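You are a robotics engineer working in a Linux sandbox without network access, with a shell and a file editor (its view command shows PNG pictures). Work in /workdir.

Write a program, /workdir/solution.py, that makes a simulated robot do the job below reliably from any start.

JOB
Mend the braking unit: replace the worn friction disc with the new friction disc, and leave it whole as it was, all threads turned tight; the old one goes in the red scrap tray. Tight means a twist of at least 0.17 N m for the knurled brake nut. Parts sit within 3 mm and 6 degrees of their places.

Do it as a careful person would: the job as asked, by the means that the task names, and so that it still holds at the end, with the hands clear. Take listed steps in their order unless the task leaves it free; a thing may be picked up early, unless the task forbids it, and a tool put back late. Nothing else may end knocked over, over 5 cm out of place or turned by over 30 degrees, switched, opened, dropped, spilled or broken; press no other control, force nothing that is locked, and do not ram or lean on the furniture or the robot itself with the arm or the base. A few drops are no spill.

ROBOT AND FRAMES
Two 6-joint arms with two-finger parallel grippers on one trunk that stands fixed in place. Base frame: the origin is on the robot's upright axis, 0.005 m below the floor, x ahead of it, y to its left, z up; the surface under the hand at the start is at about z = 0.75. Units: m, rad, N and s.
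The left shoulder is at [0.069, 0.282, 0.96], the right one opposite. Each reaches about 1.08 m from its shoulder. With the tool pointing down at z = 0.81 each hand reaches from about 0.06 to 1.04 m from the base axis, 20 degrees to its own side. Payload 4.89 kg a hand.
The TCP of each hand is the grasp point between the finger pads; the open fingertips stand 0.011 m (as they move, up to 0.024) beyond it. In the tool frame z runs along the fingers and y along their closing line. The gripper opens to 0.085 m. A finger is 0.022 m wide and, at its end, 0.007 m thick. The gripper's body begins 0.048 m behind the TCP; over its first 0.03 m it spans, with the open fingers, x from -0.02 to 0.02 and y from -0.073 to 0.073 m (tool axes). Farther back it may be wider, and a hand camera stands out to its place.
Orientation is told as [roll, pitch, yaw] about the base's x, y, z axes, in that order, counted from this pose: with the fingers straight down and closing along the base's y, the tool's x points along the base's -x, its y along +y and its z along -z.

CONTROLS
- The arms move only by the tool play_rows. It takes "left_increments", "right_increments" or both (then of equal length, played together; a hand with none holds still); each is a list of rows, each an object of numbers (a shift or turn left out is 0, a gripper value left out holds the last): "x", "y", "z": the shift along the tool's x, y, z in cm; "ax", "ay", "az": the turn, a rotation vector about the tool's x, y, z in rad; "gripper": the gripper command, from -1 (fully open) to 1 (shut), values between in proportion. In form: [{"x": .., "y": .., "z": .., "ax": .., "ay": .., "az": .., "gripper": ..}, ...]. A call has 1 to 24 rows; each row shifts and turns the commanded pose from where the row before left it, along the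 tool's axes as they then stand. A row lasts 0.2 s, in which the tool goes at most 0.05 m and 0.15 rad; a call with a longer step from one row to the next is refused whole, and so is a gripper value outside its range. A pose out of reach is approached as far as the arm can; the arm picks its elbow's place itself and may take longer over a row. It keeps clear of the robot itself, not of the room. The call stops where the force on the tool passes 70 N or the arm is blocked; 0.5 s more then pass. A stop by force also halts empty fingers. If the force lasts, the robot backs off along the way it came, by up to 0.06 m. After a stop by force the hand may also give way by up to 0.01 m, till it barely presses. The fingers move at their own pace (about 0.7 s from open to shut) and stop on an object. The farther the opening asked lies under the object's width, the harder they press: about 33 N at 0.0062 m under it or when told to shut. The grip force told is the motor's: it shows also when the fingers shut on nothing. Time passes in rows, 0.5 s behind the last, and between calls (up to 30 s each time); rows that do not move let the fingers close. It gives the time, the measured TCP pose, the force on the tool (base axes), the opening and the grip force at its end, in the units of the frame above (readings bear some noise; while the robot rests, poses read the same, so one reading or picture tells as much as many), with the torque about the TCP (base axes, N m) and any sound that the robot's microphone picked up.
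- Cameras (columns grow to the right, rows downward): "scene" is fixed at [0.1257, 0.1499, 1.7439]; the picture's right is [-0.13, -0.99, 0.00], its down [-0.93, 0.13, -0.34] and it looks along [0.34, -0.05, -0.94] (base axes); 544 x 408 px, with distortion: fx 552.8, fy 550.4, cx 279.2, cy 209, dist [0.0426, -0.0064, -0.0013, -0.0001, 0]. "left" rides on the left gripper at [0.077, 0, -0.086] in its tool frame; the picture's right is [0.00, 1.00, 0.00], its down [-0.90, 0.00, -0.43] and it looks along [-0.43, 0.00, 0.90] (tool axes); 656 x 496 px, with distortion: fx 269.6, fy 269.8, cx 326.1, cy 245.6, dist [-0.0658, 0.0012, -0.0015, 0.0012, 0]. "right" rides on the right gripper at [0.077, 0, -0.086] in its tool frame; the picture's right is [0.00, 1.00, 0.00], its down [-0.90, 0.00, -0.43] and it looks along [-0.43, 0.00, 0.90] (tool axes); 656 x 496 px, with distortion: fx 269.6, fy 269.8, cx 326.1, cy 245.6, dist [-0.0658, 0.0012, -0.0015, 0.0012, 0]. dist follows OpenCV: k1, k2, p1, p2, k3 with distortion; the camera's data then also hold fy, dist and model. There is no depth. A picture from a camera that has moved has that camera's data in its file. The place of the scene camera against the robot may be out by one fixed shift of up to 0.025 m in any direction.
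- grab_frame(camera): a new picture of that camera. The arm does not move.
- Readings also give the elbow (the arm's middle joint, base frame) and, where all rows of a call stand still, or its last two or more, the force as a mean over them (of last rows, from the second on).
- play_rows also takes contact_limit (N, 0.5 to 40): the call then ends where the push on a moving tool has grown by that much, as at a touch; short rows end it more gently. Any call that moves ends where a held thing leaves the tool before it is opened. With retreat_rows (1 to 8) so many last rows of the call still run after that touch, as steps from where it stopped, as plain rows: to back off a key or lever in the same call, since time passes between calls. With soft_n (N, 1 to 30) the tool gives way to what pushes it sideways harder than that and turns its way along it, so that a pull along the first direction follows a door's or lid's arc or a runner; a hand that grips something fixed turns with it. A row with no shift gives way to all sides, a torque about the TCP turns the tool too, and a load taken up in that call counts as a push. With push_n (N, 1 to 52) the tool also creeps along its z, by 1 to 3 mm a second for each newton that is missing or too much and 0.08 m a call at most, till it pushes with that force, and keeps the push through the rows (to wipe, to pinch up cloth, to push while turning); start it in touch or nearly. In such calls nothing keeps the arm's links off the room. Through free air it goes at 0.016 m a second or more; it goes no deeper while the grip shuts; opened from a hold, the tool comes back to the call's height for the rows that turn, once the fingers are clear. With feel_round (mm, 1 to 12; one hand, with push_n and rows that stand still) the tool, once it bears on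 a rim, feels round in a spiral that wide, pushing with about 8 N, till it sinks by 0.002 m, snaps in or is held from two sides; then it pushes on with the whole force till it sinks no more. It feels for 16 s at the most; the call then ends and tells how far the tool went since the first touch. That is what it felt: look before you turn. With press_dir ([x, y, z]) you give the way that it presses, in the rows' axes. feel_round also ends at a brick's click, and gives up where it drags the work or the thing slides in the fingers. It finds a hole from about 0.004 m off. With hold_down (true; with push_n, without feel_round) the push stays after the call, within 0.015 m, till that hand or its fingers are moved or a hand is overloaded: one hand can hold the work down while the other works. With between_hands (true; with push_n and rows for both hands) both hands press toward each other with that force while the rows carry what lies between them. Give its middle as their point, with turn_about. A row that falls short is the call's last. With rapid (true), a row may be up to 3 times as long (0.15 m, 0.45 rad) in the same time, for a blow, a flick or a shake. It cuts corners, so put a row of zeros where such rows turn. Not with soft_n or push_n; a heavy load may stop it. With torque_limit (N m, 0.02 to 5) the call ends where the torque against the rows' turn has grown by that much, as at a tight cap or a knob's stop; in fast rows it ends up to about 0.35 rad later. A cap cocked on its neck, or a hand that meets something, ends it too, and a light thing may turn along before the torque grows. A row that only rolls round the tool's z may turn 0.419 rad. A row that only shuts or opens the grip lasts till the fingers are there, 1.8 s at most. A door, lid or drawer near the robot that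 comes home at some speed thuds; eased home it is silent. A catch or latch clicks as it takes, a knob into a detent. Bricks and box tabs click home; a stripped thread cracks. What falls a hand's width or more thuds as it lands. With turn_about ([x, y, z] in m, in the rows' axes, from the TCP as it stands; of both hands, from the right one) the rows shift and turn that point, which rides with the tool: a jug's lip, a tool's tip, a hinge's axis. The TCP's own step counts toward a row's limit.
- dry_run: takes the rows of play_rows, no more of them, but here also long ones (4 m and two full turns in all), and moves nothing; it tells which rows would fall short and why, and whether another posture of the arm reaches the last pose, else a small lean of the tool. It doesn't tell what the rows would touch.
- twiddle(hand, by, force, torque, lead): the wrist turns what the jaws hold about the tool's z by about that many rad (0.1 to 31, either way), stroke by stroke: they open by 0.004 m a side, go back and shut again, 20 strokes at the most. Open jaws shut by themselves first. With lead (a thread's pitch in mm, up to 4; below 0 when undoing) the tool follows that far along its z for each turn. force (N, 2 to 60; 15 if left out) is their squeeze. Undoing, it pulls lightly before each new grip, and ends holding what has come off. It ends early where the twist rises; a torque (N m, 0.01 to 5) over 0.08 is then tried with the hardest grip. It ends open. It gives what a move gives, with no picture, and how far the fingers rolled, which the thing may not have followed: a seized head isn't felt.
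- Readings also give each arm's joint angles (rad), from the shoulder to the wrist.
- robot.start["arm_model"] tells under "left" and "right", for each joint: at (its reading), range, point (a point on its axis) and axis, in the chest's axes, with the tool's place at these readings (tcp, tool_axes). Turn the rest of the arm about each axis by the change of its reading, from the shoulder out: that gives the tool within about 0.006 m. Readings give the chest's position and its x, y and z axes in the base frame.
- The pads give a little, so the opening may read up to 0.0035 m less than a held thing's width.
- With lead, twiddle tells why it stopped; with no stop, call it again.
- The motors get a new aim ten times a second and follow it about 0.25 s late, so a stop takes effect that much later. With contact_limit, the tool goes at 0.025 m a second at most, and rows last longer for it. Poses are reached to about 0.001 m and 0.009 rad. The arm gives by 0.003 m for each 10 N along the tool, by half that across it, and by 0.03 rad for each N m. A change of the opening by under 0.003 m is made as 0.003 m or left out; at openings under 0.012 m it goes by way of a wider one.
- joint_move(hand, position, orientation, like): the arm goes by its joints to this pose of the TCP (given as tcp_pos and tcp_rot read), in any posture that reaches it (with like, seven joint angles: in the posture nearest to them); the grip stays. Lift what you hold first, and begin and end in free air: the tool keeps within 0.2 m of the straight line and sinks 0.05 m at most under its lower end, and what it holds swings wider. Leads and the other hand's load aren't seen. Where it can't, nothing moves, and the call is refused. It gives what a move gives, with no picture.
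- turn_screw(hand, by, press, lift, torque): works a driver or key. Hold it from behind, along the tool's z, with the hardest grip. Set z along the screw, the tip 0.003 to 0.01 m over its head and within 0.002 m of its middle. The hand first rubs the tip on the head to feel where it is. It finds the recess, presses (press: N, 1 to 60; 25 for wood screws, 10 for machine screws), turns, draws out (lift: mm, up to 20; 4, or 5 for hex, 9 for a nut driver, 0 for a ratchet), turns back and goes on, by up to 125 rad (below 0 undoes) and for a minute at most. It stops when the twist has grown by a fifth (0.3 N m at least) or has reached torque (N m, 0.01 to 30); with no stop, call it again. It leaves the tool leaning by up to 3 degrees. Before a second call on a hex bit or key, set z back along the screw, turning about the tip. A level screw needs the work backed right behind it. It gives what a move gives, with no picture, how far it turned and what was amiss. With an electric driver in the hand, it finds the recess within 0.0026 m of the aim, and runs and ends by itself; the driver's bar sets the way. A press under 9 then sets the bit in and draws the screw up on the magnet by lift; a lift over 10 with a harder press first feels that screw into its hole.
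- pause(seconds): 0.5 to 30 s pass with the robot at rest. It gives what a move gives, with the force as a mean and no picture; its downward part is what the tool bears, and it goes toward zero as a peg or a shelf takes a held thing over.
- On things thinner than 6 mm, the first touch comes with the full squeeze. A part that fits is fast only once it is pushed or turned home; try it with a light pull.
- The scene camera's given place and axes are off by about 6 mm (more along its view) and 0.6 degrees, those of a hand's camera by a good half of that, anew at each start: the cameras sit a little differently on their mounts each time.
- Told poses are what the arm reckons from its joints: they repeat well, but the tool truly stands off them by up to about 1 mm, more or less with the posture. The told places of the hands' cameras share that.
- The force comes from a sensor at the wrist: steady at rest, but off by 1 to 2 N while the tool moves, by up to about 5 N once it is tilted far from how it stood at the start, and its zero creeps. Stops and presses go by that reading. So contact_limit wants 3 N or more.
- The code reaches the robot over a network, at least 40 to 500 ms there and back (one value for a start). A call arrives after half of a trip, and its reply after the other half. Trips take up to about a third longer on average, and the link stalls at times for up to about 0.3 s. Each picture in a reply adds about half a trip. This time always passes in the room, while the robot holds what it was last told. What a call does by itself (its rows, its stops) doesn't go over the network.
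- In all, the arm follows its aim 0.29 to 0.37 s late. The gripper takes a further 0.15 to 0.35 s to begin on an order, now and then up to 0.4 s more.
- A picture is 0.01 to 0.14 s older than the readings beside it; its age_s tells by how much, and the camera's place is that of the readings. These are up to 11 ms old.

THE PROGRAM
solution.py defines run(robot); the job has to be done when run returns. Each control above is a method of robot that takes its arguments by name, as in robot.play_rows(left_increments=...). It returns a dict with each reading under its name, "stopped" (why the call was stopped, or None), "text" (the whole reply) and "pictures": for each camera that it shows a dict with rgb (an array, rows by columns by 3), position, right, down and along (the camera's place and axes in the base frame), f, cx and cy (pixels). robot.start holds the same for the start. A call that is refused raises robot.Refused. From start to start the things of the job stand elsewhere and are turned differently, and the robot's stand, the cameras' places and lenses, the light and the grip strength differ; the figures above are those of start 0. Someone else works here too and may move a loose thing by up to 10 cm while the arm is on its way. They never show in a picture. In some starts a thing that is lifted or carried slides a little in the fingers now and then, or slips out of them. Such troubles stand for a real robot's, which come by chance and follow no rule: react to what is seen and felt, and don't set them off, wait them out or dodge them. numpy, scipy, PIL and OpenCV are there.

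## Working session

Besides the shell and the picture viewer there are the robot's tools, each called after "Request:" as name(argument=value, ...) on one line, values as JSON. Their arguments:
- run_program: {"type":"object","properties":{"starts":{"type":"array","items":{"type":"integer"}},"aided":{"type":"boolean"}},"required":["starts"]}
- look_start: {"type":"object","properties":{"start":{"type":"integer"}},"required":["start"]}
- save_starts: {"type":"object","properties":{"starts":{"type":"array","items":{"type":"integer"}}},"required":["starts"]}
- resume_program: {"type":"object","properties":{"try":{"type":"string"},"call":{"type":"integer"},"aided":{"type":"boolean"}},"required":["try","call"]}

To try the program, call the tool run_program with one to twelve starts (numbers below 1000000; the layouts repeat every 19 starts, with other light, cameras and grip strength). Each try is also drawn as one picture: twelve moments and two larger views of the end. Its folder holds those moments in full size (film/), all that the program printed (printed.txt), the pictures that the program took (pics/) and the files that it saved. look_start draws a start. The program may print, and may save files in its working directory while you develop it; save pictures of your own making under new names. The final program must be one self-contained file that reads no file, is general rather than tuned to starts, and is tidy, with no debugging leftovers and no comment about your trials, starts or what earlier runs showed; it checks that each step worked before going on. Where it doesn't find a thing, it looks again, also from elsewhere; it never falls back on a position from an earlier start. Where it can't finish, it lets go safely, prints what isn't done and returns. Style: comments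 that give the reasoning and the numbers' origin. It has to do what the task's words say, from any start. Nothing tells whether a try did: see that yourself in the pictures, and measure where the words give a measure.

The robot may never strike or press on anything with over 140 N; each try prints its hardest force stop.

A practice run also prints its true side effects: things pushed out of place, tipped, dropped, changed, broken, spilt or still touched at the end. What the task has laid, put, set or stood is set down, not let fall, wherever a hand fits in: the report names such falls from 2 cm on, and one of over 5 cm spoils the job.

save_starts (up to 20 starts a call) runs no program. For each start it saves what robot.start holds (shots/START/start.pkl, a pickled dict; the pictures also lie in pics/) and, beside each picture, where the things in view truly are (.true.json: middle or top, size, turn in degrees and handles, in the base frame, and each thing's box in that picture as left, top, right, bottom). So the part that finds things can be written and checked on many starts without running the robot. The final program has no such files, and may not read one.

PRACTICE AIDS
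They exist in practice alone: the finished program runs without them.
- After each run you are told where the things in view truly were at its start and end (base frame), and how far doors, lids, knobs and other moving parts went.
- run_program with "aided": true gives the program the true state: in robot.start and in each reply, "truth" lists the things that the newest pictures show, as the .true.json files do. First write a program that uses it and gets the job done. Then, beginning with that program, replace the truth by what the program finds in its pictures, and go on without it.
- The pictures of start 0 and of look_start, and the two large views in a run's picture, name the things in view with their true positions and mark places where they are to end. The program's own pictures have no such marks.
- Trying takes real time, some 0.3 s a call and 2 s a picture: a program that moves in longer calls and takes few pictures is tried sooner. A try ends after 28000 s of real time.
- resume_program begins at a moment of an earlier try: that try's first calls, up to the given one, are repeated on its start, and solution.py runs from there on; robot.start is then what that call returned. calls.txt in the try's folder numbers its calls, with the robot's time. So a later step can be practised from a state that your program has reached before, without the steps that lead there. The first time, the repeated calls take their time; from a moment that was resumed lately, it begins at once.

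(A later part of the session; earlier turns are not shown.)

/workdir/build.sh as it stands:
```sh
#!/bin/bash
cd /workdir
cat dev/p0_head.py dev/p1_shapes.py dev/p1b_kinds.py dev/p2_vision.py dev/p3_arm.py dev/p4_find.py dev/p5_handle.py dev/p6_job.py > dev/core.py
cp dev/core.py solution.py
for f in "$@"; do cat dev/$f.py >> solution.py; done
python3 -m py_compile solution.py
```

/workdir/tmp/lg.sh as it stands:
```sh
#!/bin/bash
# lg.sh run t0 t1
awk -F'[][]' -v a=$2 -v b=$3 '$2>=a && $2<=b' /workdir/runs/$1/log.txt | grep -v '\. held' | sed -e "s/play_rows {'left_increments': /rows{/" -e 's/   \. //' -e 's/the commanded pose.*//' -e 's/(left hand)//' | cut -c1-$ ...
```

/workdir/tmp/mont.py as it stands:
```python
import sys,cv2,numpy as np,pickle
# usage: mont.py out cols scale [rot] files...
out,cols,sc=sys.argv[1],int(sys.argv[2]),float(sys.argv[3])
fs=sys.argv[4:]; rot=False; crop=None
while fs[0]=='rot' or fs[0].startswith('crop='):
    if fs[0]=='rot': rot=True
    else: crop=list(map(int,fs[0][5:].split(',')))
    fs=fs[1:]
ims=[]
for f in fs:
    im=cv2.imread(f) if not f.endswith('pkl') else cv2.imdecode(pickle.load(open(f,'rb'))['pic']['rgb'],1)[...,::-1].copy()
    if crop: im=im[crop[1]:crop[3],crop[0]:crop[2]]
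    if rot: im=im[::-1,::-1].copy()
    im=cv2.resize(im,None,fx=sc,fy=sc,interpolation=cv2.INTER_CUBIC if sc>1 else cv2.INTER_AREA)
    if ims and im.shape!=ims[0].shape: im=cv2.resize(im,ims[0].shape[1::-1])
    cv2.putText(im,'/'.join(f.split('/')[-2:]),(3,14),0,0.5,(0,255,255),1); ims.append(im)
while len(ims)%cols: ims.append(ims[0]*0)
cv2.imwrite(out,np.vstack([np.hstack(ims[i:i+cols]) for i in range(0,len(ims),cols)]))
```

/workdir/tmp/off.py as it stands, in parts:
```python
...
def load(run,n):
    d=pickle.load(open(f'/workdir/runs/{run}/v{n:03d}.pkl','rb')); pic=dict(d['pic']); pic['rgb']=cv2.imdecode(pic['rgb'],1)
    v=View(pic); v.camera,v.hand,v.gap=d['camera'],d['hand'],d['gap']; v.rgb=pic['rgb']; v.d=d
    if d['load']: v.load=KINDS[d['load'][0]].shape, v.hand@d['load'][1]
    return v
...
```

Request:
run_program(starts=[58,61,67,73,74,76,77,81,84,86,93,94], aided=true)

```text
start 58: the program ran to its end; ended at 2072 s after 837 calls; force stops 0; side effects: none; picture: runs/023_start58/film.png
truly, at the start (base frame, m): braking unit middle [0.401, 0.357, 0.798], turned -40.0 degrees; new friction disc middle [0.441, 0.567, 0.771], turned 0.0 degrees; red brake cover middle [0.401, 0.357, 0.842], turned -40.0 degrees; red scrap tray top [0.565, -0.04, 0.757], turned -60.0 degrees; spares board middle [0.467, 0.561, 0.757], turned -85.0 degrees; brake leaflet middle [0.7, 0.357, 0.886], turned -84.0 degrees; red scrap tray middle [0.565, -0.04, 0.765], turned -60.0 degrees
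truly, at the end (base frame, m): braking unit middle [0.402, 0.357, 0.798], turned -39.0 degrees; red brake cover middle [0.402, 0.357, 0.842], turned -39.0 degrees; worn friction disc middle [0.566, -0.04, 0.767], turned -94.0 degrees; red scrap tray top [0.565, -0.04, 0.757], turned -60.0 degrees; brake leaflet middle [0.7, 0.357, 0.886], turned -84.0 degrees; spares board middle [0.469, 0.562, 0.757], turned -85.0 degrees
[464 v35] HARNESS drop ('the pressure plate', False) hand from unit [-0.024 -0.118  0.153]
[464 v35] take the pressure plate off: the pressure plate has slipped out of the fingers
[616 v55] HARNESS drop ('the worn disc', False) hand from unit [ 0.048 -0.118  0.156]
[616 v55] put the worn disc in the scrap tray: the worn disc has slipped out of the fingers
[909 v84] HARNESS drop ('the new disc', True) hand from unit [0.001 0.009 0.155]
[909 v84] fit the new disc: the new disc has slipped out of the fingers
[1074 v104] fit the new disc: the new disc has slipped out of the fingers
[1398 v142] HARNESS drop ('the pressure plate', True) hand from unit [-0.007  0.001  0.151]
[1398 v142] fit the pressure plate: the pressure plate has slipped out of the fingers
[1750 v171] nut 1 is down and holds 0.24 N m
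[1879 v178] nut 2 is down and holds 0.26 N m
[2003 v185] nut 3 is down and holds 0.28 N m
[2070 v194] the cover is home, pressed with 30 N
[2072 v194] Done: the new disc is in, the nuts are tight, the cover is on, the worn disc is in the tray.

start 61: the program ran to its end; ended at 1922 s after 782 calls; force stops 0; side effects: none; picture: runs/023_start61/film.png
truly, at the start (base frame, m): braking unit middle [0.441, 0.107, 0.791], turned -166.0 degrees; new friction disc middle [0.568, 0.371, 0.762], turned 80.0 degrees; red brake cover middle [0.441, 0.107, 0.835], turned -166.0 degrees; red scrap tray top [0.541, -0.203, 0.75], turned -91.0 degrees; red scrap tray middle [0.541, -0.203, 0.759], turned -91.0 degrees; spares board middle [0.503, 0.336, 0.75], turned -91.0 degrees; brake leaflet middle [0.712, 0.014, 0.879], turned -88.0 degrees
truly, at the end (base frame, m): braking unit middle [0.441, 0.107, 0.791], turned -166.0 degrees; red brake cover middle [0.441, 0.107, 0.835], turned -166.0 degrees; worn friction disc middle [0.541, -0.203, 0.76], turned 164.0 degrees; red scrap tray top [0.541, -0.203, 0.75], turned -91.0 degrees; brake leaflet middle [0.712, 0.014, 0.879], turned -88.0 degrees; spares board middle [0.503, 0.336, 0.75], turned -91.0 degrees
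[336 v29] HARNESS drop ('nut 2', False) hand from unit [0.177 0.219 0.155]
[336 v29] undo nut 2: nut 2 has slipped out of the fingers
[529 v44] HARNESS drop ('the pressure plate', False) hand from unit [-0.042 -0.122  0.153]
[529 v44] take the pressure plate off: the pressure plate has slipped out of the fingers
[698 v58] HARNESS drop ('the worn disc', False) hand from unit [ 0.037 -0.115  0.157]
[698 v58] put the worn disc in the scrap tray: the worn disc has slipped out of the fingers
[893 v79] HARNESS drop ('the new disc', True) hand from unit [ 0.002 -0.     0.161]
[893 v79] fit the new disc: the new disc has slipped out of the fingers
[1248 v113] HARNESS drop ('the pressure plate', True) hand from unit [0.001 0.008 0.274]
[1248 v113] fit the pressure plate: the pressure plate has slipped out of the fingers
[1549 v139] nut 1 is down and holds 0.22 N m
[1583 v144] HARNESS drop ('nut 2', True) hand from unit [0.234 0.242 0.155]
[1583 v144] fit and tighten nut 2: nut 2 has slipped out of the fingers
[1726 v154] nut 2 is down and holds 0.25 N m
[1854 v161] nut 3 is down and holds 0.22 N m
[1920 v170] the cover is home, pressed with 20 N
[1922 v170] Done: the new disc is in, the nuts are tight, the cover is on, the worn disc is in the tray.

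start 67: the program ran to its end; ended at 1997 s after 783 calls; force stops 0; side effects: none; picture: runs/023_start67/film.png
truly, at the start (base frame, m): braking unit middle [0.399, 0.305, 0.79], turned -101.0 degrees; new friction disc middle [0.512, 0.495, 0.763], turned -22.0 degrees; red brake cover middle [0.399, 0.305, 0.834], turned -101.0 degrees; red scrap tray top [0.568, -0.11, 0.749], turned -91.0 degrees; spares board middle [0.528, 0.47, 0.749], turned -103.0 degrees; brake leaflet middle [0.754, 0.088, 0.877], turned -92.0 degrees; red scrap tray middle [0.568, -0.11, 0.757], turned -91.0 degrees
truly, at the end (base frame, m): braking unit middle [0.398, 0.305, 0.79], turned -102.0 degrees; red brake cover middle [0.398, 0.305, 0.834], turned -102.0 degrees; worn friction disc middle [0.569, -0.11, 0.759], turned -126.0 degrees; red scrap tray top [0.568, -0.11, 0.749], turned -91.0 degrees; spares board middle [0.551, 0.511, 0.749], turned -124.0 degrees
[433 v32] HARNESS drop ('nut 3', False) hand from unit [-0.005  0.222  0.156]
[433 v32] undo nut 3: nut 3 has slipped out of the fingers
[563 v44] HARNESS drop ('the pressure plate', False) hand from unit [0.002 0.092 0.153]
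[563 v44] take the pressure plate off: the pressure plate has slipped out of the fingers
[650 v53] take the pressure plate off: the pressure plate has slipped out of the fingers
[816 v67] HARNESS drop ('the worn disc', False) hand from unit [ 0.059 -0.141  0.156]
[816 v67] put the worn disc in the scrap tray: the worn disc has slipped out of the fingers
[1003 v88] HARNESS drop ('the new disc', True) hand from unit [0.006 0.009 0.157]
[1003 v88] fit the new disc: the new disc has slipped out of the fingers
[1087 v96] fit the new disc: the new disc has been moved
[1210 v111] HARNESS drop ('the pressure plate', True) hand from unit [0.007 0.008 0.153]
[1210 v111] fit the pressure plate: the pressure plate has slipped out of the fingers
[1430 v128] nut 1 is down and holds 0.23 N m
[1556 v135] nut 2 is down and holds 0.22 N m
[1618 v141] HARNESS drop ('nut 3', True) hand from unit [0.172 0.191 0.151]
[1618 v141] fit and tighten nut 3: nut 3 has slipped out of the fingers
[1928 v163] nut 3 is down and holds 0.27 N m
[1995 v172] the cover is home, pressed with 30 N
[1997 v172] Done: the new disc is in, the nuts are tight, the cover is on, the worn disc is in the tray.

start 73: the program ran to its end; ended at 2367 s after 935 calls; force stops 0; side effects: none; picture: runs/023_start73/film.png
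truly, at the start (base frame, m): braking unit middle [0.493, 0.166, 0.787], turned -99.0 degrees; new friction disc middle [0.751, 0.409, 0.759], turned -92.0 degrees; red brake cover middle [0.493, 0.166, 0.831], turned -99.0 degrees; red scrap tray top [0.59, -0.19, 0.746], turned -106.0 degrees; spares board middle [0.687, 0.413, 0.746], turned -101.0 degrees; red scrap tray middle [0.59, -0.19, 0.755], turned -106.0 degrees; brake leaflet middle [0.842, 0.117, 0.875], turned -96.0 degrees
truly, at the end (base frame, m): braking unit middle [0.493, 0.166, 0.787], turned -99.0 degrees; red brake cover middle [0.493, 0.166, 0.831], turned -99.0 degrees; worn friction disc middle [0.589, -0.19, 0.756], turned -142.0 degrees; red scrap tray top [0.59, -0.19, 0.746], turned -106.0 degrees; brake leaflet middle [0.842, 0.117, 0.875], turned -96.0 degrees; spares board middle [0.687, 0.413, 0.746], turned -101.0 degrees
[454 v35] HARNESS drop ('the pressure plate', False) hand from unit [0.025 0.145 0.154]
[454 v35] take the pressure plate off: the pressure plate has slipped out of the fingers
[617 v49] HARNESS drop ('the worn disc', False) hand from unit [ 0.025 -0.093  0.155]
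[617 v49] put the worn disc in the scrap tray: the worn disc has slipped out of the fingers
[810 v70] HARNESS drop ('the new disc', True) hand from unit [ 0.002 -0.001  0.161]
[810 v70] fit the new disc: the new disc has slipped out of the fingers
[1160 v105] fit the pressure plate: the pressure plate has slipped out of the fingers
[1239 v113] HARNESS drop ('the pressure plate', True) hand from unit [ 0.006 -0.001  0.153]
[1239 v113] fit the pressure plate: the pressure plate has slipped out of the fingers
[1318 v124] fit the pressure plate: the pressure plate has slipped out of the fingers
[1442 v142] fit and tighten nut 1: nut 1 has slipped out of the fingers
[1904 v176] nut 1 is down and holds 0.22 N m
[2027 v183] nut 2 is down and holds 0.21 N m
[2302 v202] nut 3 is down and holds 0.22 N m
[2366 v211] the cover is home, pressed with 19 N
[2367 v211] Done: the new disc is in, the nuts are tight, the cover is on, the worn disc is in the tray.

start 74: the program ran to its end; ended at 2257 s after 853 calls; force stops 0; side effects: none; picture: runs/023_start74/film.png
truly, at the start (base frame, m): braking unit middle [0.374, 0.056, 0.792], turned -75.0 degrees; new friction disc middle [0.436, 0.394, 0.765], turned -175.0 degrees; red brake cover middle [0.374, 0.056, 0.836], turned -75.0 degrees; red scrap tray top [0.534, -0.205, 0.751], turned -93.0 degrees; red scrap tray middle [0.534, -0.205, 0.76], turned -93.0 degrees; brake leaflet middle [0.697, 0.158, 0.88], turned -96.0 degrees; spares board middle [0.488, 0.382, 0.751], turned -107.0 degrees
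truly, at the end (base frame, m): braking unit middle [0.374, 0.056, 0.792], turned -75.0 degrees; red brake cover middle [0.374, 0.056, 0.836], turned -75.0 degrees; worn friction disc middle [0.535, -0.205, 0.761], turned -132.0 degrees; red scrap tray top [0.534, -0.205, 0.751], turned -93.0 degrees; brake leaflet middle [0.697, 0.158, 0.88], turned -96.0 degrees; red scrap tray middle [0.534, -0.205, 0.76], turned -93.0 degrees
[406 v32] HARNESS drop ('nut 3', False) hand from unit [-0.006  0.226  0.156]
[406 v32] undo nut 3: nut 3 has slipped out of the fingers
[527 v44] HARNESS drop ('the pressure plate', False) hand from unit [-0.024 -0.121  0.153]
[527 v44] take the pressure plate off: the pressure plate has slipped out of the fingers
[756 v63] HARNESS drop ('the worn disc', False) hand from unit [ 0.051 -0.082  0.156]
[756 v63] put the worn disc in the scrap tray: the worn disc has slipped out of the fingers
[998 v89] HARNESS drop ('the new disc', True) hand from unit [ 0.001 -0.     0.154]
[998 v89] fit the new disc: the new disc has slipped out of the fingers
[1138 v104] HARNESS drop ('the pressure plate', True) hand from unit [-0.005 -0.005  0.152]
[1138 v104] fit the pressure plate: the pressure plate has slipped out of the fingers
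[1557 v144] HARNESS drop ('nut 1', True) hand from unit [0.005 0.165 0.156]
[1557 v144] fit and tighten nut 1: nut 1 has slipped out of the fingers
[1713 v154] nut 1 is down and holds 0.25 N m
[1835 v161] nut 2 is down and holds 0.23 N m
[1892 v168] HARNESS drop ('nut 3', True) hand from unit [0.064 0.08  0.152]
[1892 v168] fit and tighten nut 3: nut 3 has slipped out of the fingers
[2194 v192] nut 3 is down and holds 0.21 N m
[2255 v201] the cover is home, pressed with 26 N
[2257 v201] Done: the new disc is in, the nuts are tight, the cover is on, the worn disc is in the tray.

start 76: the program ran to its end; ended at 2096 s after 735 calls; force stops 0; side effects: none; picture: runs/023_start76/film.png
truly, at the start (base frame, m): braking unit middle [0.454, 0.14, 0.793], turned -55.0 degrees; new friction disc middle [0.424, 0.449, 0.766], turned 122.0 degrees; red brake cover middle [0.454, 0.14, 0.837], turned -55.0 degrees; red scrap tray top [0.586, -0.144, 0.752], turned -82.0 degrees; red scrap tray middle [0.586, -0.144, 0.761], turned -82.0 degrees; brake leaflet middle [0.73, 0.137, 0.881], turned -82.0 degrees; spares board middle [0.483, 0.454, 0.752], turned -78.0 degrees
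truly, at the end (base frame, m): braking unit middle [0.454, 0.14, 0.793], turned -55.0 degrees; red brake cover middle [0.454, 0.14, 0.837], turned -55.0 degrees; worn friction disc middle [0.587, -0.144, 0.762], turned -20.0 degrees; red scrap tray top [0.586, -0.144, 0.752], turned -82.0 degrees; brake leaflet middle [0.73, 0.137, 0.881], turned -82.0 degrees; red scrap tray middle [0.586, -0.144, 0.761], turned -82.0 degrees; spares board middle [0.483, 0.454, 0.752], turned -78.0 degrees
[510 v35] HARNESS drop ('the pressure plate', False) hand from unit [-0.018 -0.118  0.154]
[510 v35] take the pressure plate off: the pressure plate has slipped out of the fingers
[686 v49] HARNESS drop ('the worn disc', False) hand from unit [ 0.054 -0.116  0.157]
[686 v49] put the worn disc in the scrap tray: the worn disc has slipped out of the fingers
[916 v70] HARNESS drop ('the new disc', True) hand from unit [0.001 0.    0.162]
[916 v70] fit the new disc: the new disc has slipped out of the fingers
[1057 v85] HARNESS drop ('the pressure plate', True) hand from unit [-0.001 -0.007  0.151]
[1057 v85] fit the pressure plate: the pressure plate has slipped out of the fingers
[1419 v111] nut 1 is down and holds 0.25 N m
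[1482 v117] HARNESS drop ('nut 2', True) hand from unit [-0.102  0.159  0.149]
[1482 v117] fit and tighten nut 2: nut 2 has slipped out of the fingers
[1805 v139] nut 2 is down and holds 0.21 N m
[1844 v144] HARNESS drop ('nut 3', True) hand from unit [-0.038 -0.163  0.156]
[1844 v144] fit and tighten nut 3: nut 3 has slipped out of the fingers
[2016 v154] nut 3 is down and holds 0.22 N m
[2094 v163] the cover is home, pressed with 26 N
[2096 v163] Done: the new disc is in, the nuts are tight, the cover is on, the worn disc is in the tray.

start 77: the program ran to its end; ended at 2856 s after 1006 calls; force stops 0; side effects: none; picture: runs/023_start77/film.png
truly, at the start (base frame, m): braking unit middle [0.401, 0.357, 0.797], turned -40.0 degrees; new friction disc middle [0.44, 0.567, 0.77], turned 0.0 degrees; red brake cover middle [0.401, 0.357, 0.841], turned -40.0 degrees; red scrap tray top [0.565, -0.04, 0.756], turned -60.0 degrees; spares board middle [0.467, 0.561, 0.756], turned -85.0 degrees; red scrap tray middle [0.565, -0.04, 0.765], turned -60.0 degrees; brake leaflet middle [0.7, 0.357, 0.885], turned -84.0 degrees
truly, at the end (base frame, m): braking unit middle [0.401, 0.357, 0.797], turned -40.0 degrees; red brake cover middle [0.401, 0.357, 0.841], turned -40.0 degrees; worn friction disc middle [0.566, -0.041, 0.766], turned -52.0 degrees; red scrap tray top [0.566, -0.04, 0.756], turned -60.0 degrees; brake leaflet middle [0.701, 0.357, 0.885], turned -84.0 degrees; spares board middle [0.467, 0.561, 0.756], turned -85.0 degrees
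[474 v32] HARNESS drop ('nut 3', False) hand from unit [ 0.013 -0.035  0.156]
[474 v32] undo nut 3: nut 3 has slipped out of the fingers
[574 v37] HARNESS drop ('the pressure plate', False) hand from unit [-0.048  0.132  0.155]
[574 v37] take the pressure plate off: the pressure plate has slipped out of the fingers
[694 v46] take the pressure plate off: the pressure plate has slipped out of the fingers
[849 v60] HARNESS drop ('the worn disc', False) hand from unit [ 0.049 -0.117  0.157]
[849 v60] put the worn disc in the scrap tray: the worn disc has slipped out of the fingers
[1106 v89] HARNESS drop ('the new disc', True) hand from unit [0.001 0.01  0.156]
[1106 v89] fit the new disc: the new disc has slipped out of the fingers
[1246 v104] HARNESS drop ('the pressure plate', True) hand from unit [-0.007  0.002  0.153]
[1246 v104] fit the pressure plate: the pressure plate has slipped out of the fingers
[2056 v182] HARNESS drop ('nut 1', True) hand from unit [-0.051 -0.158  0.157]
[2056 v182] fit and tighten nut 1: nut 1 has slipped out of the fingers
[2244 v192] nut 1 is down and holds 0.21 N m
[2385 v199] nut 2 is down and holds 0.21 N m
[2425 v204] HARNESS drop ('nut 3', True) hand from unit [ 0.01  -0.044  0.157]
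[2425 v204] fit and tighten nut 3: nut 3 has slipped out of the fingers
[2589 v219] fit and tighten nut 3: the arm falls short of its aim
[2776 v228] nut 3 is down and holds 0.22 N m
[2854 v237] the cover is home, pressed with 28 N
[2856 v237] Done: the new disc is in, the nuts are tight, the cover is on, the worn disc is in the tray.

start 81: the program ran to its end; ended at 1894 s after 758 calls; force stops 0; side effects: none; picture: runs/023_start81/film.png
truly, at the start (base frame, m): braking unit middle [0.47, 0.04, 0.785], turned -88.0 degrees; new friction disc middle [0.582, 0.281, 0.758], turned 131.0 degrees; red brake cover middle [0.47, 0.04, 0.829], turned -88.0 degrees; red scrap tray top [0.537, -0.295, 0.744], turned -99.0 degrees; red scrap tray middle [0.537, -0.295, 0.752], turned -99.0 degrees; brake leaflet middle [0.745, -0.118, 0.872], turned -100.0 degrees; spares board middle [0.603, 0.318, 0.744], turned -119.0 degrees
truly, at the end (base frame, m): braking unit middle [0.47, 0.04, 0.785], turned -88.0 degrees; red brake cover middle [0.47, 0.04, 0.829], turned -88.0 degrees; worn friction disc middle [0.537, -0.296, 0.754], turned -147.0 degrees; red scrap tray top [0.537, -0.295, 0.744], turned -99.0 degrees; brake leaflet middle [0.745, -0.118, 0.872], turned -100.0 degrees; spares board middle [0.603, 0.318, 0.744], turned -119.0 degrees
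[453 v35] HARNESS drop ('the pressure plate', False) hand from unit [0.109 0.115 0.154]
[453 v35] take the pressure plate off: the pressure plate has slipped out of the fingers
[615 v49] HARNESS drop ('the worn disc', False) hand from unit [ 0.02  -0.096  0.156]
[615 v49] put the worn disc in the scrap tray: the worn disc has slipped out of the fingers
[802 v70] HARNESS drop ('the new disc', True) hand from unit [-0.001  0.     0.155]
[802 v70] fit the new disc: the new disc has slipped out of the fingers
[922 v85] HARNESS drop ('the pressure plate', True) hand from unit [-0.003  0.005  0.153]
[922 v85] fit the pressure plate: the pressure plate has slipped out of the fingers
[1320 v117] nut 1 is down and holds 0.21 N m
[1441 v124] nut 2 is down and holds 0.23 N m
[1526 v133] HARNESS drop ('nut 3', True) hand from unit [-0.051  0.174  0.139]
[1526 v133] fit and tighten nut 3: nut 3 has slipped out of the fingers
[1829 v155] nut 3 is down and holds 0.27 N m
[1893 v164] the cover is home, pressed with 32 N
[1894 v164] Done: the new disc is in, the nuts are tight, the cover is on, the worn disc is in the tray.

start 84: the program ran to its end; ended at 2167 s after 845 calls; force stops 0; side effects: none; picture: runs/023_start84/film.png
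truly, at the start (base frame, m): braking unit middle [0.898, 0.172, 0.786], turned 165.0 degrees; new friction disc middle [1.108, 0.232, 0.759], turned -2.0 degrees; red brake cover middle [0.898, 0.172, 0.831], turned 165.0 degrees; red scrap tray top [0.737, -0.184, 0.745], turned -140.0 degrees; red scrap tray middle [0.737, -0.184, 0.754], turned -140.0 degrees
truly, at the end (base frame, m): braking unit middle [0.898, 0.172, 0.786], turned 165.0 degrees; red brake cover middle [0.898, 0.172, 0.831], turned 165.0 degrees; worn friction disc middle [0.739, -0.183, 0.756], turned 132.0 degrees; red scrap tray top [0.739, -0.183, 0.745], turned -141.0 degrees; spares board middle [1.121, 0.231, 0.745], turned -139.0 degrees; brake leaflet middle [1.054, -0.153, 0.874], turned -140.0 degrees
[524 v45] HARNESS drop ('the pressure plate', False) hand from unit [0.046 0.109 0.153]
[524 v45] take the pressure plate off: the pressure plate has slipped out of the fingers
[926 v82] HARNESS drop ('the worn disc', False) hand from unit [-0.052 -0.112  0.156]
[926 v82] put the worn disc in the scrap tray: the worn disc has slipped out of the fingers
[1154 v112] HARNESS drop ('the new disc', True) hand from unit [-0.007 -0.007  0.155]
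[1154 v112] fit the new disc: the new disc has slipped out of the fingers
[1309 v127] HARNESS drop ('the pressure plate', True) hand from unit [0.018 0.059 0.153]
[1309 v127] fit the pressure plate: the pressure plate has slipped out of the fingers
[1569 v144] nut 1 is down and holds 0.22 N m
[1608 v149] HARNESS drop ('nut 2', True) hand from unit [-0.064 -0.068  0.155]
[1608 v149] fit and tighten nut 2: nut 2 has slipped out of the fingers
[1958 v177] nut 2 is down and holds 0.23 N m
[2092 v184] nut 3 is down and holds 0.22 N m
[2164 v193] the cover is home, pressed with 24 N
[2166 v193] Done: the new disc is in, the nuts are tight, the cover is on, the worn disc is in the tray.

start 86: the program ran to its end; ended at 1905 s after 703 calls; force stops 0; side effects: none; picture: runs/023_start86/film.png
truly, at the start (base frame, m): braking unit middle [0.399, 0.305, 0.783], turned -102.0 degrees; new friction disc middle [0.512, 0.495, 0.756], turned -22.0 degrees; red brake cover middle [0.399, 0.305, 0.827], turned -102.0 degrees; red scrap tray top [0.568, -0.11, 0.742], turned -91.0 degrees; spares board middle [0.528, 0.47, 0.742], turned -103.0 degrees; red scrap tray middle [0.568, -0.11, 0.751], turned -91.0 degrees; brake leaflet middle [0.754, 0.087, 0.871], turned -92.0 degrees; red t-shirt middle [0.568, 0.832, 0.781], its own corners (two of the hem, then the upper outer ends) [[0.435, 0.831, 0.74], [0.576, 0.847, 0.739], [0.47, 0.733, 0.742], [0.489, 0.889, 0.739]], the middle of its top edge [0.699, 0.799, 0.747], 13% lying open
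truly, at the end (base frame, m): braking unit middle [0.399, 0.305, 0.783], turned -101.0 degrees; red brake cover middle [0.399, 0.305, 0.827], turned -101.0 degrees; worn friction disc middle [0.568, -0.11, 0.752], turned -95.0 degrees; red scrap tray top [0.568, -0.11, 0.742], turned -91.0 degrees; spares board middle [0.53, 0.475, 0.742], turned -106.0 degrees
[460 v34] HARNESS drop ('nut 3', False) hand from unit [0.097 0.22  0.155]
[460 v34] undo nut 3: nut 3 has slipped out of the fingers
[580 v46] HARNESS drop ('the pressure plate', False) hand from unit [0.051 0.115 0.152]
[580 v46] take the pressure plate off: the pressure plate has slipped out of the fingers
[755 v60] HARNESS drop ('the worn disc', False) hand from unit [ 0.047 -0.115  0.156]
[755 v60] put the worn disc in the scrap tray: the worn disc has slipped out of the fingers
[878 v71] put the worn disc in the scrap tray: the worn disc has slipped out of the fingers
[1075 v92] HARNESS drop ('the new disc', True) hand from unit [0.001 0.    0.156]
[1075 v92] fit the new disc: the new disc has slipped out of the fingers
[1230 v107] HARNESS drop ('the pressure plate', True) hand from unit [0.007 0.01  0.153]
[1230 v107] fit the pressure plate: the pressure plate has slipped out of the fingers
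[1392 v122] HARNESS drop ('nut 1', True) hand from unit [0.099 0.004 0.157]
[1392 v122] fit and tighten nut 1: nut 1 has slipped out of the fingers
[1559 v132] nut 1 is down and holds 0.21 N m
[1696 v139] nut 2 is down and holds 0.25 N m
[1832 v146] nut 3 is down and holds 0.22 N m
[1903 v155] the cover is home, pressed with 22 N
[1905 v155] Done: the new disc is in, the nuts are tight, the cover is on, the worn disc is in the tray.

start 93: the program ran to its end; ended at 1930 s after 765 calls; force stops 0; side effects: none; picture: runs/023_start93/film.png
truly, at the start (base frame, m): braking unit middle [0.374, 0.056, 0.792], turned -75.0 degrees; new friction disc middle [0.436, 0.394, 0.765], turned -175.0 degrees; red brake cover middle [0.374, 0.056, 0.836], turned -75.0 degrees; red scrap tray top [0.534, -0.205, 0.751], turned -93.0 degrees; red scrap tray middle [0.534, -0.205, 0.76], turned -93.0 degrees; brake leaflet middle [0.697, 0.158, 0.88], turned -96.0 degrees; spares board middle [0.488, 0.382, 0.751], turned -107.0 degrees
truly, at the end (base frame, m): braking unit middle [0.374, 0.056, 0.792], turned -75.0 degrees; red brake cover middle [0.374, 0.056, 0.836], turned -75.0 degrees; worn friction disc middle [0.535, -0.205, 0.761], turned -88.0 degrees; red scrap tray top [0.534, -0.205, 0.751], turned -93.0 degrees; brake leaflet middle [0.697, 0.158, 0.88], turned -96.0 degrees; red scrap tray middle [0.534, -0.205, 0.76], turned -93.0 degrees
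[337 v29] HARNESS drop ('nut 2', False) hand from unit [-0.046 -0.162  0.063]
[337 v29] undo nut 2: nut 2 has slipped out of the fingers
[533 v41] HARNESS drop ('the pressure plate', False) hand from unit [-0.031 -0.15   0.153]
[533 v41] take the pressure plate off: the pressure plate has slipped out of the fingers
[698 v55] HARNESS drop ('the worn disc', False) hand from unit [ 0.08  -0.13   0.157]
[698 v55] put the worn disc in the scrap tray: the worn disc has slipped out of the fingers
[860 v76] HARNESS drop ('the new disc', True) hand from unit [ 0.001 -0.     0.154]
[860 v76] fit the new disc: the new disc has slipped out of the fingers
[990 v91] HARNESS drop ('the pressure plate', True) hand from unit [-0.005 -0.005  0.153]
[990 v91] fit the pressure plate: the pressure plate has slipped out of the fingers
[1099 v99] fit the pressure plate: the pressure plate has slipped out of the fingers
[1345 v116] nut 1 is down and holds 0.21 N m
[1368 v121] fit and tighten nut 2: nut 2 has been moved
[1666 v146] nut 2 is down and holds 0.21 N m
[1700 v151] HARNESS drop ('nut 3', True) hand from unit [-0.05  -0.158  0.144]
[1700 v151] fit and tighten nut 3: nut 3 has slipped out of the fingers
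[1859 v161] nut 3 is down and holds 0.24 N m
[1928 v170] the cover is home, pressed with 27 N
[1930 v170] Done: the new disc is in, the nuts are tight, the cover is on, the worn disc is in the tray.

start 94: the program ran to its end; ended at 2005 s after 816 calls; force stops 0; side effects: none; picture: runs/023_start94/film.png
truly, at the start (base frame, m): braking unit middle [0.885, 0.162, 0.782], turned -120.0 degrees; new friction disc middle [1.066, 0.261, 0.755], turned 124.0 degrees; red brake cover middle [0.885, 0.162, 0.826], turned -120.0 degrees; red scrap tray top [0.615, -0.197, 0.741], turned -145.0 degrees; red scrap tray middle [0.615, -0.197, 0.75], turned -145.0 degrees
truly, at the end (base frame, m): braking unit middle [0.885, 0.162, 0.782], turned -120.0 degrees; red brake cover middle [0.885, 0.162, 0.826], turned -119.0 degrees; worn friction disc middle [0.615, -0.197, 0.751], turned 20.0 degrees; red scrap tray top [0.615, -0.197, 0.741], turned -145.0 degrees; spares board middle [1.069, 0.208, 0.741], turned -146.0 degrees; brake leaflet middle [0.942, -0.172, 0.87], turned -142.0 degrees
[472 v38] HARNESS drop ('the pressure plate', False) hand from unit [-0.107 -0.066  0.153]
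[472 v38] take the pressure plate off: the pressure plate has slipped out of the fingers
[644 v55] HARNESS drop ('the worn disc', False) hand from unit [-0.093 -0.123  0.155]
[644 v55] put the worn disc in the scrap tray: the worn disc has slipped out of the fingers
[877 v85] HARNESS drop ('the new disc', True) hand from unit [ 0.001 -0.001  0.156]
[877 v85] fit the new disc: the new disc has slipped out of the fingers
[1002 v100] HARNESS drop ('the pressure plate', True) hand from unit [-0.016 -0.008  0.153]
[1002 v100] fit the pressure plate: the pressure plate has slipped out of the fingers
[1161 v115] HARNESS drop ('nut 1', True) hand from unit [ 0.033 -0.019  0.156]
[1161 v115] fit and tighten nut 1: nut 1 has slipped out of the fingers
[1387 v130] nut 1 is down and holds 0.26 N m
[1422 v135] HARNESS drop ('nut 2', True) hand from unit [0.015 0.072 0.155]
[1422 v135] fit and tighten nut 2: nut 2 has slipped out of the fingers
[1480 v143] fit and tighten nut 2: nut 2 has been moved
[1810 v171] nut 2 is down and holds 0.26 N m
[1934 v178] nut 3 is down and holds 0.21 N m
[2003 v187] the cover is home, pressed with 25 N
[2005 v187] Done: the new disc is in, the nuts are tight, the cover is on, the worn disc is in the tray.
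```

```bash
cd /workdir && cat tmp/hist.py; python3 tmp/hist.py 023_start67 "spares board" | cut -c1-200 | head -20; python3 tmp/hist.py 023_start86 "spares board" | cut -c1-200 | head; grep -c "out of reach" runs/023_*/log.txt
```

```text
import sys,pickle,glob,numpy as np
run=sys.argv[1]; names=sys.argv[2:]
last={}
for f in sorted(glob.glob(f'/workdir/runs/{run}/v*.pkl')):
    d=pickle.load(open(f,'rb'))
    for t in d['truth'] or []:
        if 'centre' in t and any(n in t['name'] for n in names):
            c=np.array(t['centre'])
            if t['name'] not in last or np.linalg.norm(c-last[t['name']][0])>0.003:
                print(f[-8:-4],round(d['clock']),t['name'],c,t.get('yaw'),t.get('tilt'),t.get('size'),'| last seen before', last.get(t['name'],(0,0))[1])
            last[t['name']]=(c,f[-8:-4])
v001 8 spares board [0.528 0.47  0.749] -103.0 0 [0.11, 0.11, 0.008] | last seen before 0
v054 658 spares board [0.55  0.512 0.749] -124.0 0 [0.11, 0.11, 0.008] | last seen before v053
v001 9 spares board [0.528 0.47  0.742] -103.0 0 [0.11, 0.11, 0.008] | last seen before 0
v047 589 spares board [0.53  0.475 0.742] -106.0 0 [0.11, 0.11, 0.008] | last seen before v046
runs/023_start58/log.txt:0
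runs/023_start61/log.txt:0
runs/023_start67/log.txt:0
runs/023_start73/log.txt:0
runs/023_start74/log.txt:0
runs/023_start76/log.txt:0
runs/023_start77/log.txt:1
runs/023_start81/log.txt:0
runs/023_start84/log.txt:0
runs/023_start86/log.txt:0
runs/023_start93/log.txt:0
runs/023_start94/log.txt:0
```

```bash
cd /workdir && tmp/lg.sh 023_start77 2540 2600 330 | tail -22
```

```text
[2553] search nut 3 [('[0.3793 0.0742 0.7631] y-98.2 t90.0', [0.84, 0.88, 0.61], 'ERR [-1.2 -0.1  1.1] yaw 0.0 truetilt 90')]
[2553] inspect nut 3 True [0.3793 0.0742 0.7631] y-98.2 t90.0 [0.84, 0.88, 0.61] ERR [-1.2 -0.1  1.1] yaw 0.0 truetilt 90
[2564] rows{6} [0.3674, 0.0778, 1.0737] [0.002, 0.0, 0.956] F [0.8, 1.0, -1.0] Tz -0.01 gap 0.0704 0.1 q6 1.499 
[2567] rows{10} [0.3431, 0.343, 1.0739] [0.0, 0.005, 0.216] F [0.8, 0.5, 0.1] Tz 0.0 gap 0.0704 0.3 q6 0.009 
[2567]   view v218 ['fetch', 'look_for_room']
[2567] grasp nut 3 [0.0025 0.0172 0.0279] y81.6 t48.7 0.02 hand [0.3525 0.0821 0.7805] y-16.5 t41.3 room 0.0034
[2570] rows{1} [0.3431, 0.343, 1.0739] [0.0, 0.005, 0.216] F [0.7, 0.3, -0.1] Tz -0.02 gap 0.0344 0.1 q6 0.009 
[2572] rows{9} [0.3287, 0.0886, 1.0731] [0.007, -0.715, -0.29] F [0.5, 0.6, -0.1] Tz -0.11 gap 0.0344 0.1 q6 0.351 
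[2576] rows{10} [0.3284, 0.0898, 0.8078] [0.005, -0.715, -0.289] F [1.1, 0.4, 0.5] Tz -0.1 gap 0.0344 0.0 q6 0.347 
[2576]   view v219 ['fetch', 'pick']
[2579] rows{8, 'contact_limit': 8} [0.3535, 0.0829, 0.7802] [0.005, -0.715, -0.289] F [0.6, 1.3, 0.1] Tz -0.17 gap 0.0344 0.0 q6 0.316 
[2581] rows{1} [0.3534, 0.0829, 0.7802] [0.005, -0.715, -0.289] F [0.8, 1.1, 0.0] Tz -0.15 gap 0.0192 34.4 q6 0.316 
[2583] rows{4, 'contact_limit': 20} [0.3532, 0.083, 0.7918] [0.005, -0.715, -0.289] F [0.1, 0.8, -0.9] Tz -0.11 gap 0.0192 33.3 q6 0.316 
[2583] placing nut 3 192 hand [0.4444 0.698  0.78  ] y-112.1 t48.7 part [0.451  0.7143 0.7527] y166.3 t0.0
[2585] rows{5} [0.3523, 0.082, 0.9018] [0.005, -0.715, -0.289] F [0.6, -0.1, -1.3] Tz -0.03 gap 0.0192 33.3 q6 0.319 
[2589] rows{23} [0.3955, 0.3656, 0.9022] [0.581, -0.033, -1.063] F [0.2, 0.3, -1.3] Tz -0.01 gap 0.0192 33.9 q6 -1.208 ["left hand out of reach, approached as far as the arm can: row 11 (row 11: the arm would meet the robot's body; short by 0.011 m and 0.035 rad)"]
[2589] PRINT fit and tighten nut 3: the arm falls short of its aim
[2592] rows{8, 'contact_limit': 15} [0.4367, 0.3698, 0.9061] [0.581, -0.033, -1.063] F [-0.5, 0.2, -0.7] Tz -0.06 gap 0.0192 33.8 q6 -1.208 
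[2594] rows{7} [0.4363, 0.3697, 1.0723] [0.579, -0.033, -1.063] F [0.4, 0.7, -1.0] Tz -0.06 gap 0.0192 34.0 q6 -1.208 
[2598] rows{15} [0.3426, 0.3441, 1.0719] [0.0, 0.0, 0.213] F [0.8, 1.4, -1.4] Tz 0.0 gap 0.0192 33.0 q6 0.0 
[2598]   view v220 ['park', 'look_for_room']
[2598] placing nut 3 236 hand [0.5122 0.7209 0.78  ] y-147.5 t48.7 part [0.527  0.7303 0.7527] y130.8 t0.0
```

```bash
cd /workdir && tmp/lg.sh 023_start67 625 660 260; python3 - <<'E'
import pickle,cv2
for n in (52,53,54):
    d=pickle.load(open(f'/workdir/runs/023_start67/v{n:03d}.pkl','rb')); cv2.imwrite(f'/workdir/tmp/a{n}.png',cv2.imdecode(d['pic']['rgb'],1)[...,::-1])
E
python3 tmp/mont.py tmp/m.png 2 0.8 tmp/a52.png tmp/a53.png tmp/a54.png runs/023_start67/film/11_*
```

```text
[628] rows{16} [0.3968, 0.3098, 0.8911] [0.003, 0.0, 0.068] F [-0.4, 0.5, -0.1] Tz 0.0 gap 0.0709 0.0 q6 -0.002 
[628]   view v051 ['locate', 'inspect']
[632] rows{16} [0.397, 0.3099, 0.8911] [0.002, -0.004, 1.569] F [0.3, -0.4, -0.3] Tz -0.01 gap 0.0709 0.1 q6 1.499 
[632]   view v052 ['locate', 'inspect']
[632] inspect the pressure plate True [0.397  0.3097 0.8339] y-100.7 t0.0 [0.84, 0.86, 0.81] ERR [-1.  -0.3 -1.1] yaw 0.3 truetilt 0
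[632] grasp the pressure plate [0.     0.     0.0304] y105.0 t0.0 0.042 hand [0.397  0.3097 0.8643] y4.3 t0.0 room 0.0104
[635] rows{1} [0.397, 0.3099, 0.8911] [0.002, -0.004, 1.569] F [0.0, -0.1, -0.4] Tz -0.01 gap 0.0554 0.1 q6 1.497 
[639] rows{14} [0.3968, 0.3099, 0.8912] [-0.002, -0.002, 0.07] F [-0.2, -0.1, -0.1] Tz -0.01 gap 0.0554 0.1 q6 -0.003 
[640] rows{3} [0.3969, 0.31, 0.888] [-0.002, -0.002, 0.072] F [-0.3, -0.2, 0.1] Tz -0.01 gap 0.0554 0.1 q6 -0.003 
[640]   view v053 ['take_off', 'pick']
[642] rows{5, 'contact_limit': 8} [0.3965, 0.3103, 0.8646] [-0.002, -0.002, 0.072] F [-0.3, -0.5, 0.3] Tz 0.0 gap 0.0554 0.0 q6 -0.003 
[644] rows{1} [0.3965, 0.3101, 0.8638] [-0.002, -0.002, 0.072] F [-1.3, 0.0, 0.3] Tz 0.01 gap 0.0403 42.5 q6 -0.003 
[646] rows{5, 'contact_limit': 20} [0.3961, 0.3103, 0.8869] [-0.004, 0.0, 0.072] F [-0.4, 0.0, -4.0] Tz -0.02 gap 0.0403 42.8 q6 -0.003 
[646] placing the pressure plate 72 hand [0.5911 0.619  0.7744] y34.2 t0.0 part [0.5915 0.6193 0.7445] y-70.8 t0.0
[648] rows{2} [0.3963, 0.3104, 0.8965] [-0.004, -0.002, 0.072] F [-0.2, -0.2, -3.7] Tz -0.02 gap 0.0403 42.7 q6 -0.003 
[650] rows{14} [0.4705, 0.4275, 0.8963] [-0.001, 0.0, 0.266] F [-0.5, -0.1, -0.7] Tz -0.02 gap 0.0061 1.4 q6 -0.086 ['stopped in row 6 : the held thing left the tool; 
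[650] PRINT take the pressure plate off: the pressure plate has slipped out of the fingers
[651] rows{1} [0.4709, 0.4278, 0.8962] [0.002, -0.002, 0.266] F [0.0, 0.0, -0.3] Tz -0.01 gap 0.018 0.0 q6 -0.086 
[653] rows{5, 'contact_limit': 15} [0.4708, 0.4277, 0.9233] [0.002, -0.002, 0.266] F [-0.2, 0.1, -0.7] Tz -0.03 gap 0.018 0.0 q6 -0.086 
[655] rows{5} [0.4706, 0.4277, 1.0645] [0.002, -0.002, 0.266] F [-0.3, 0.1, -0.9] Tz -0.03 gap 0.018 0.1 q6 -0.086 
[658] rows{8} [0.3377, 0.3021, 1.0644] [0.0, 0.0, 0.052] F [0.0, 0.1, -1.1] Tz 0.0 gap 0.018 0.0 q6 -0.005 
[658]   view v054 ['remove', 'look_for_room']
[660] rows{1} [0.3378, 0.3021, 1.0644] [0.0, 0.0, 0.054] F [-0.1, 0.1, -1.1] Tz -0.01 gap 0.0706 0.1 q6 -0.005 
```

View /workdir/tmp/m.png

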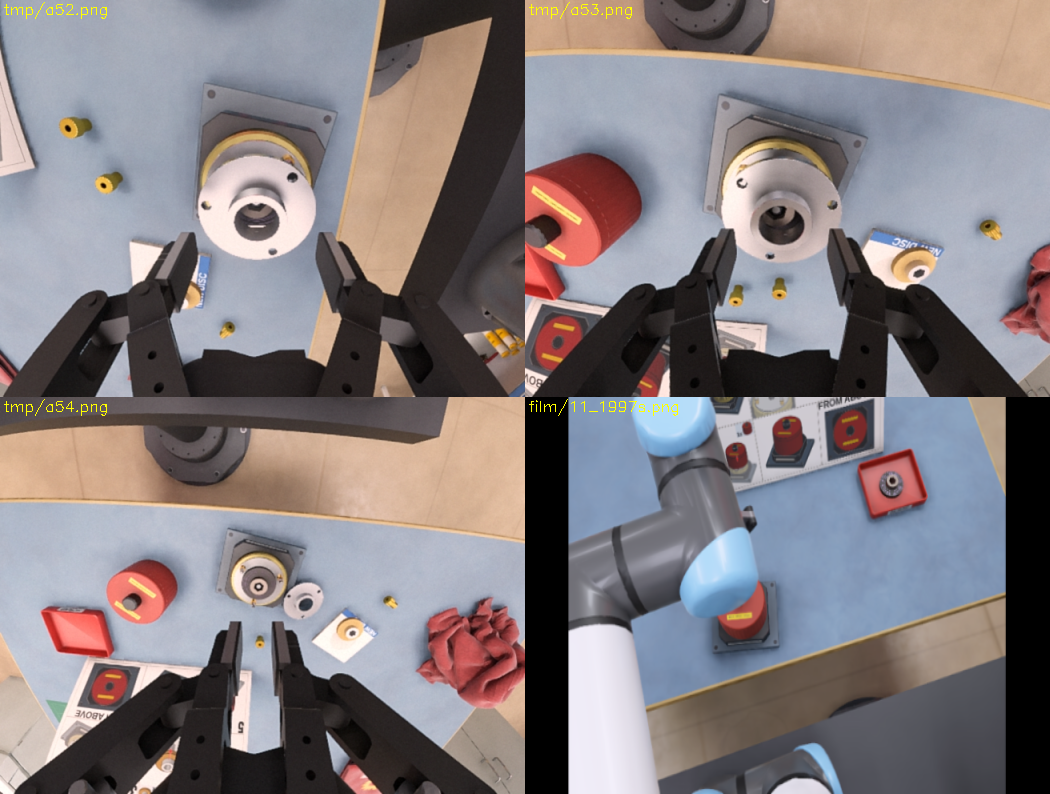

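```bash
cd /workdir && rm -rf dev_bak21 && cp -r dev dev_bak23 && ./build.sh debug && grep -c HARNESS solution.py; df -h /workdir | tail -1
```

```text
0
/dev/vda        252G   15G   67G  18% /
```

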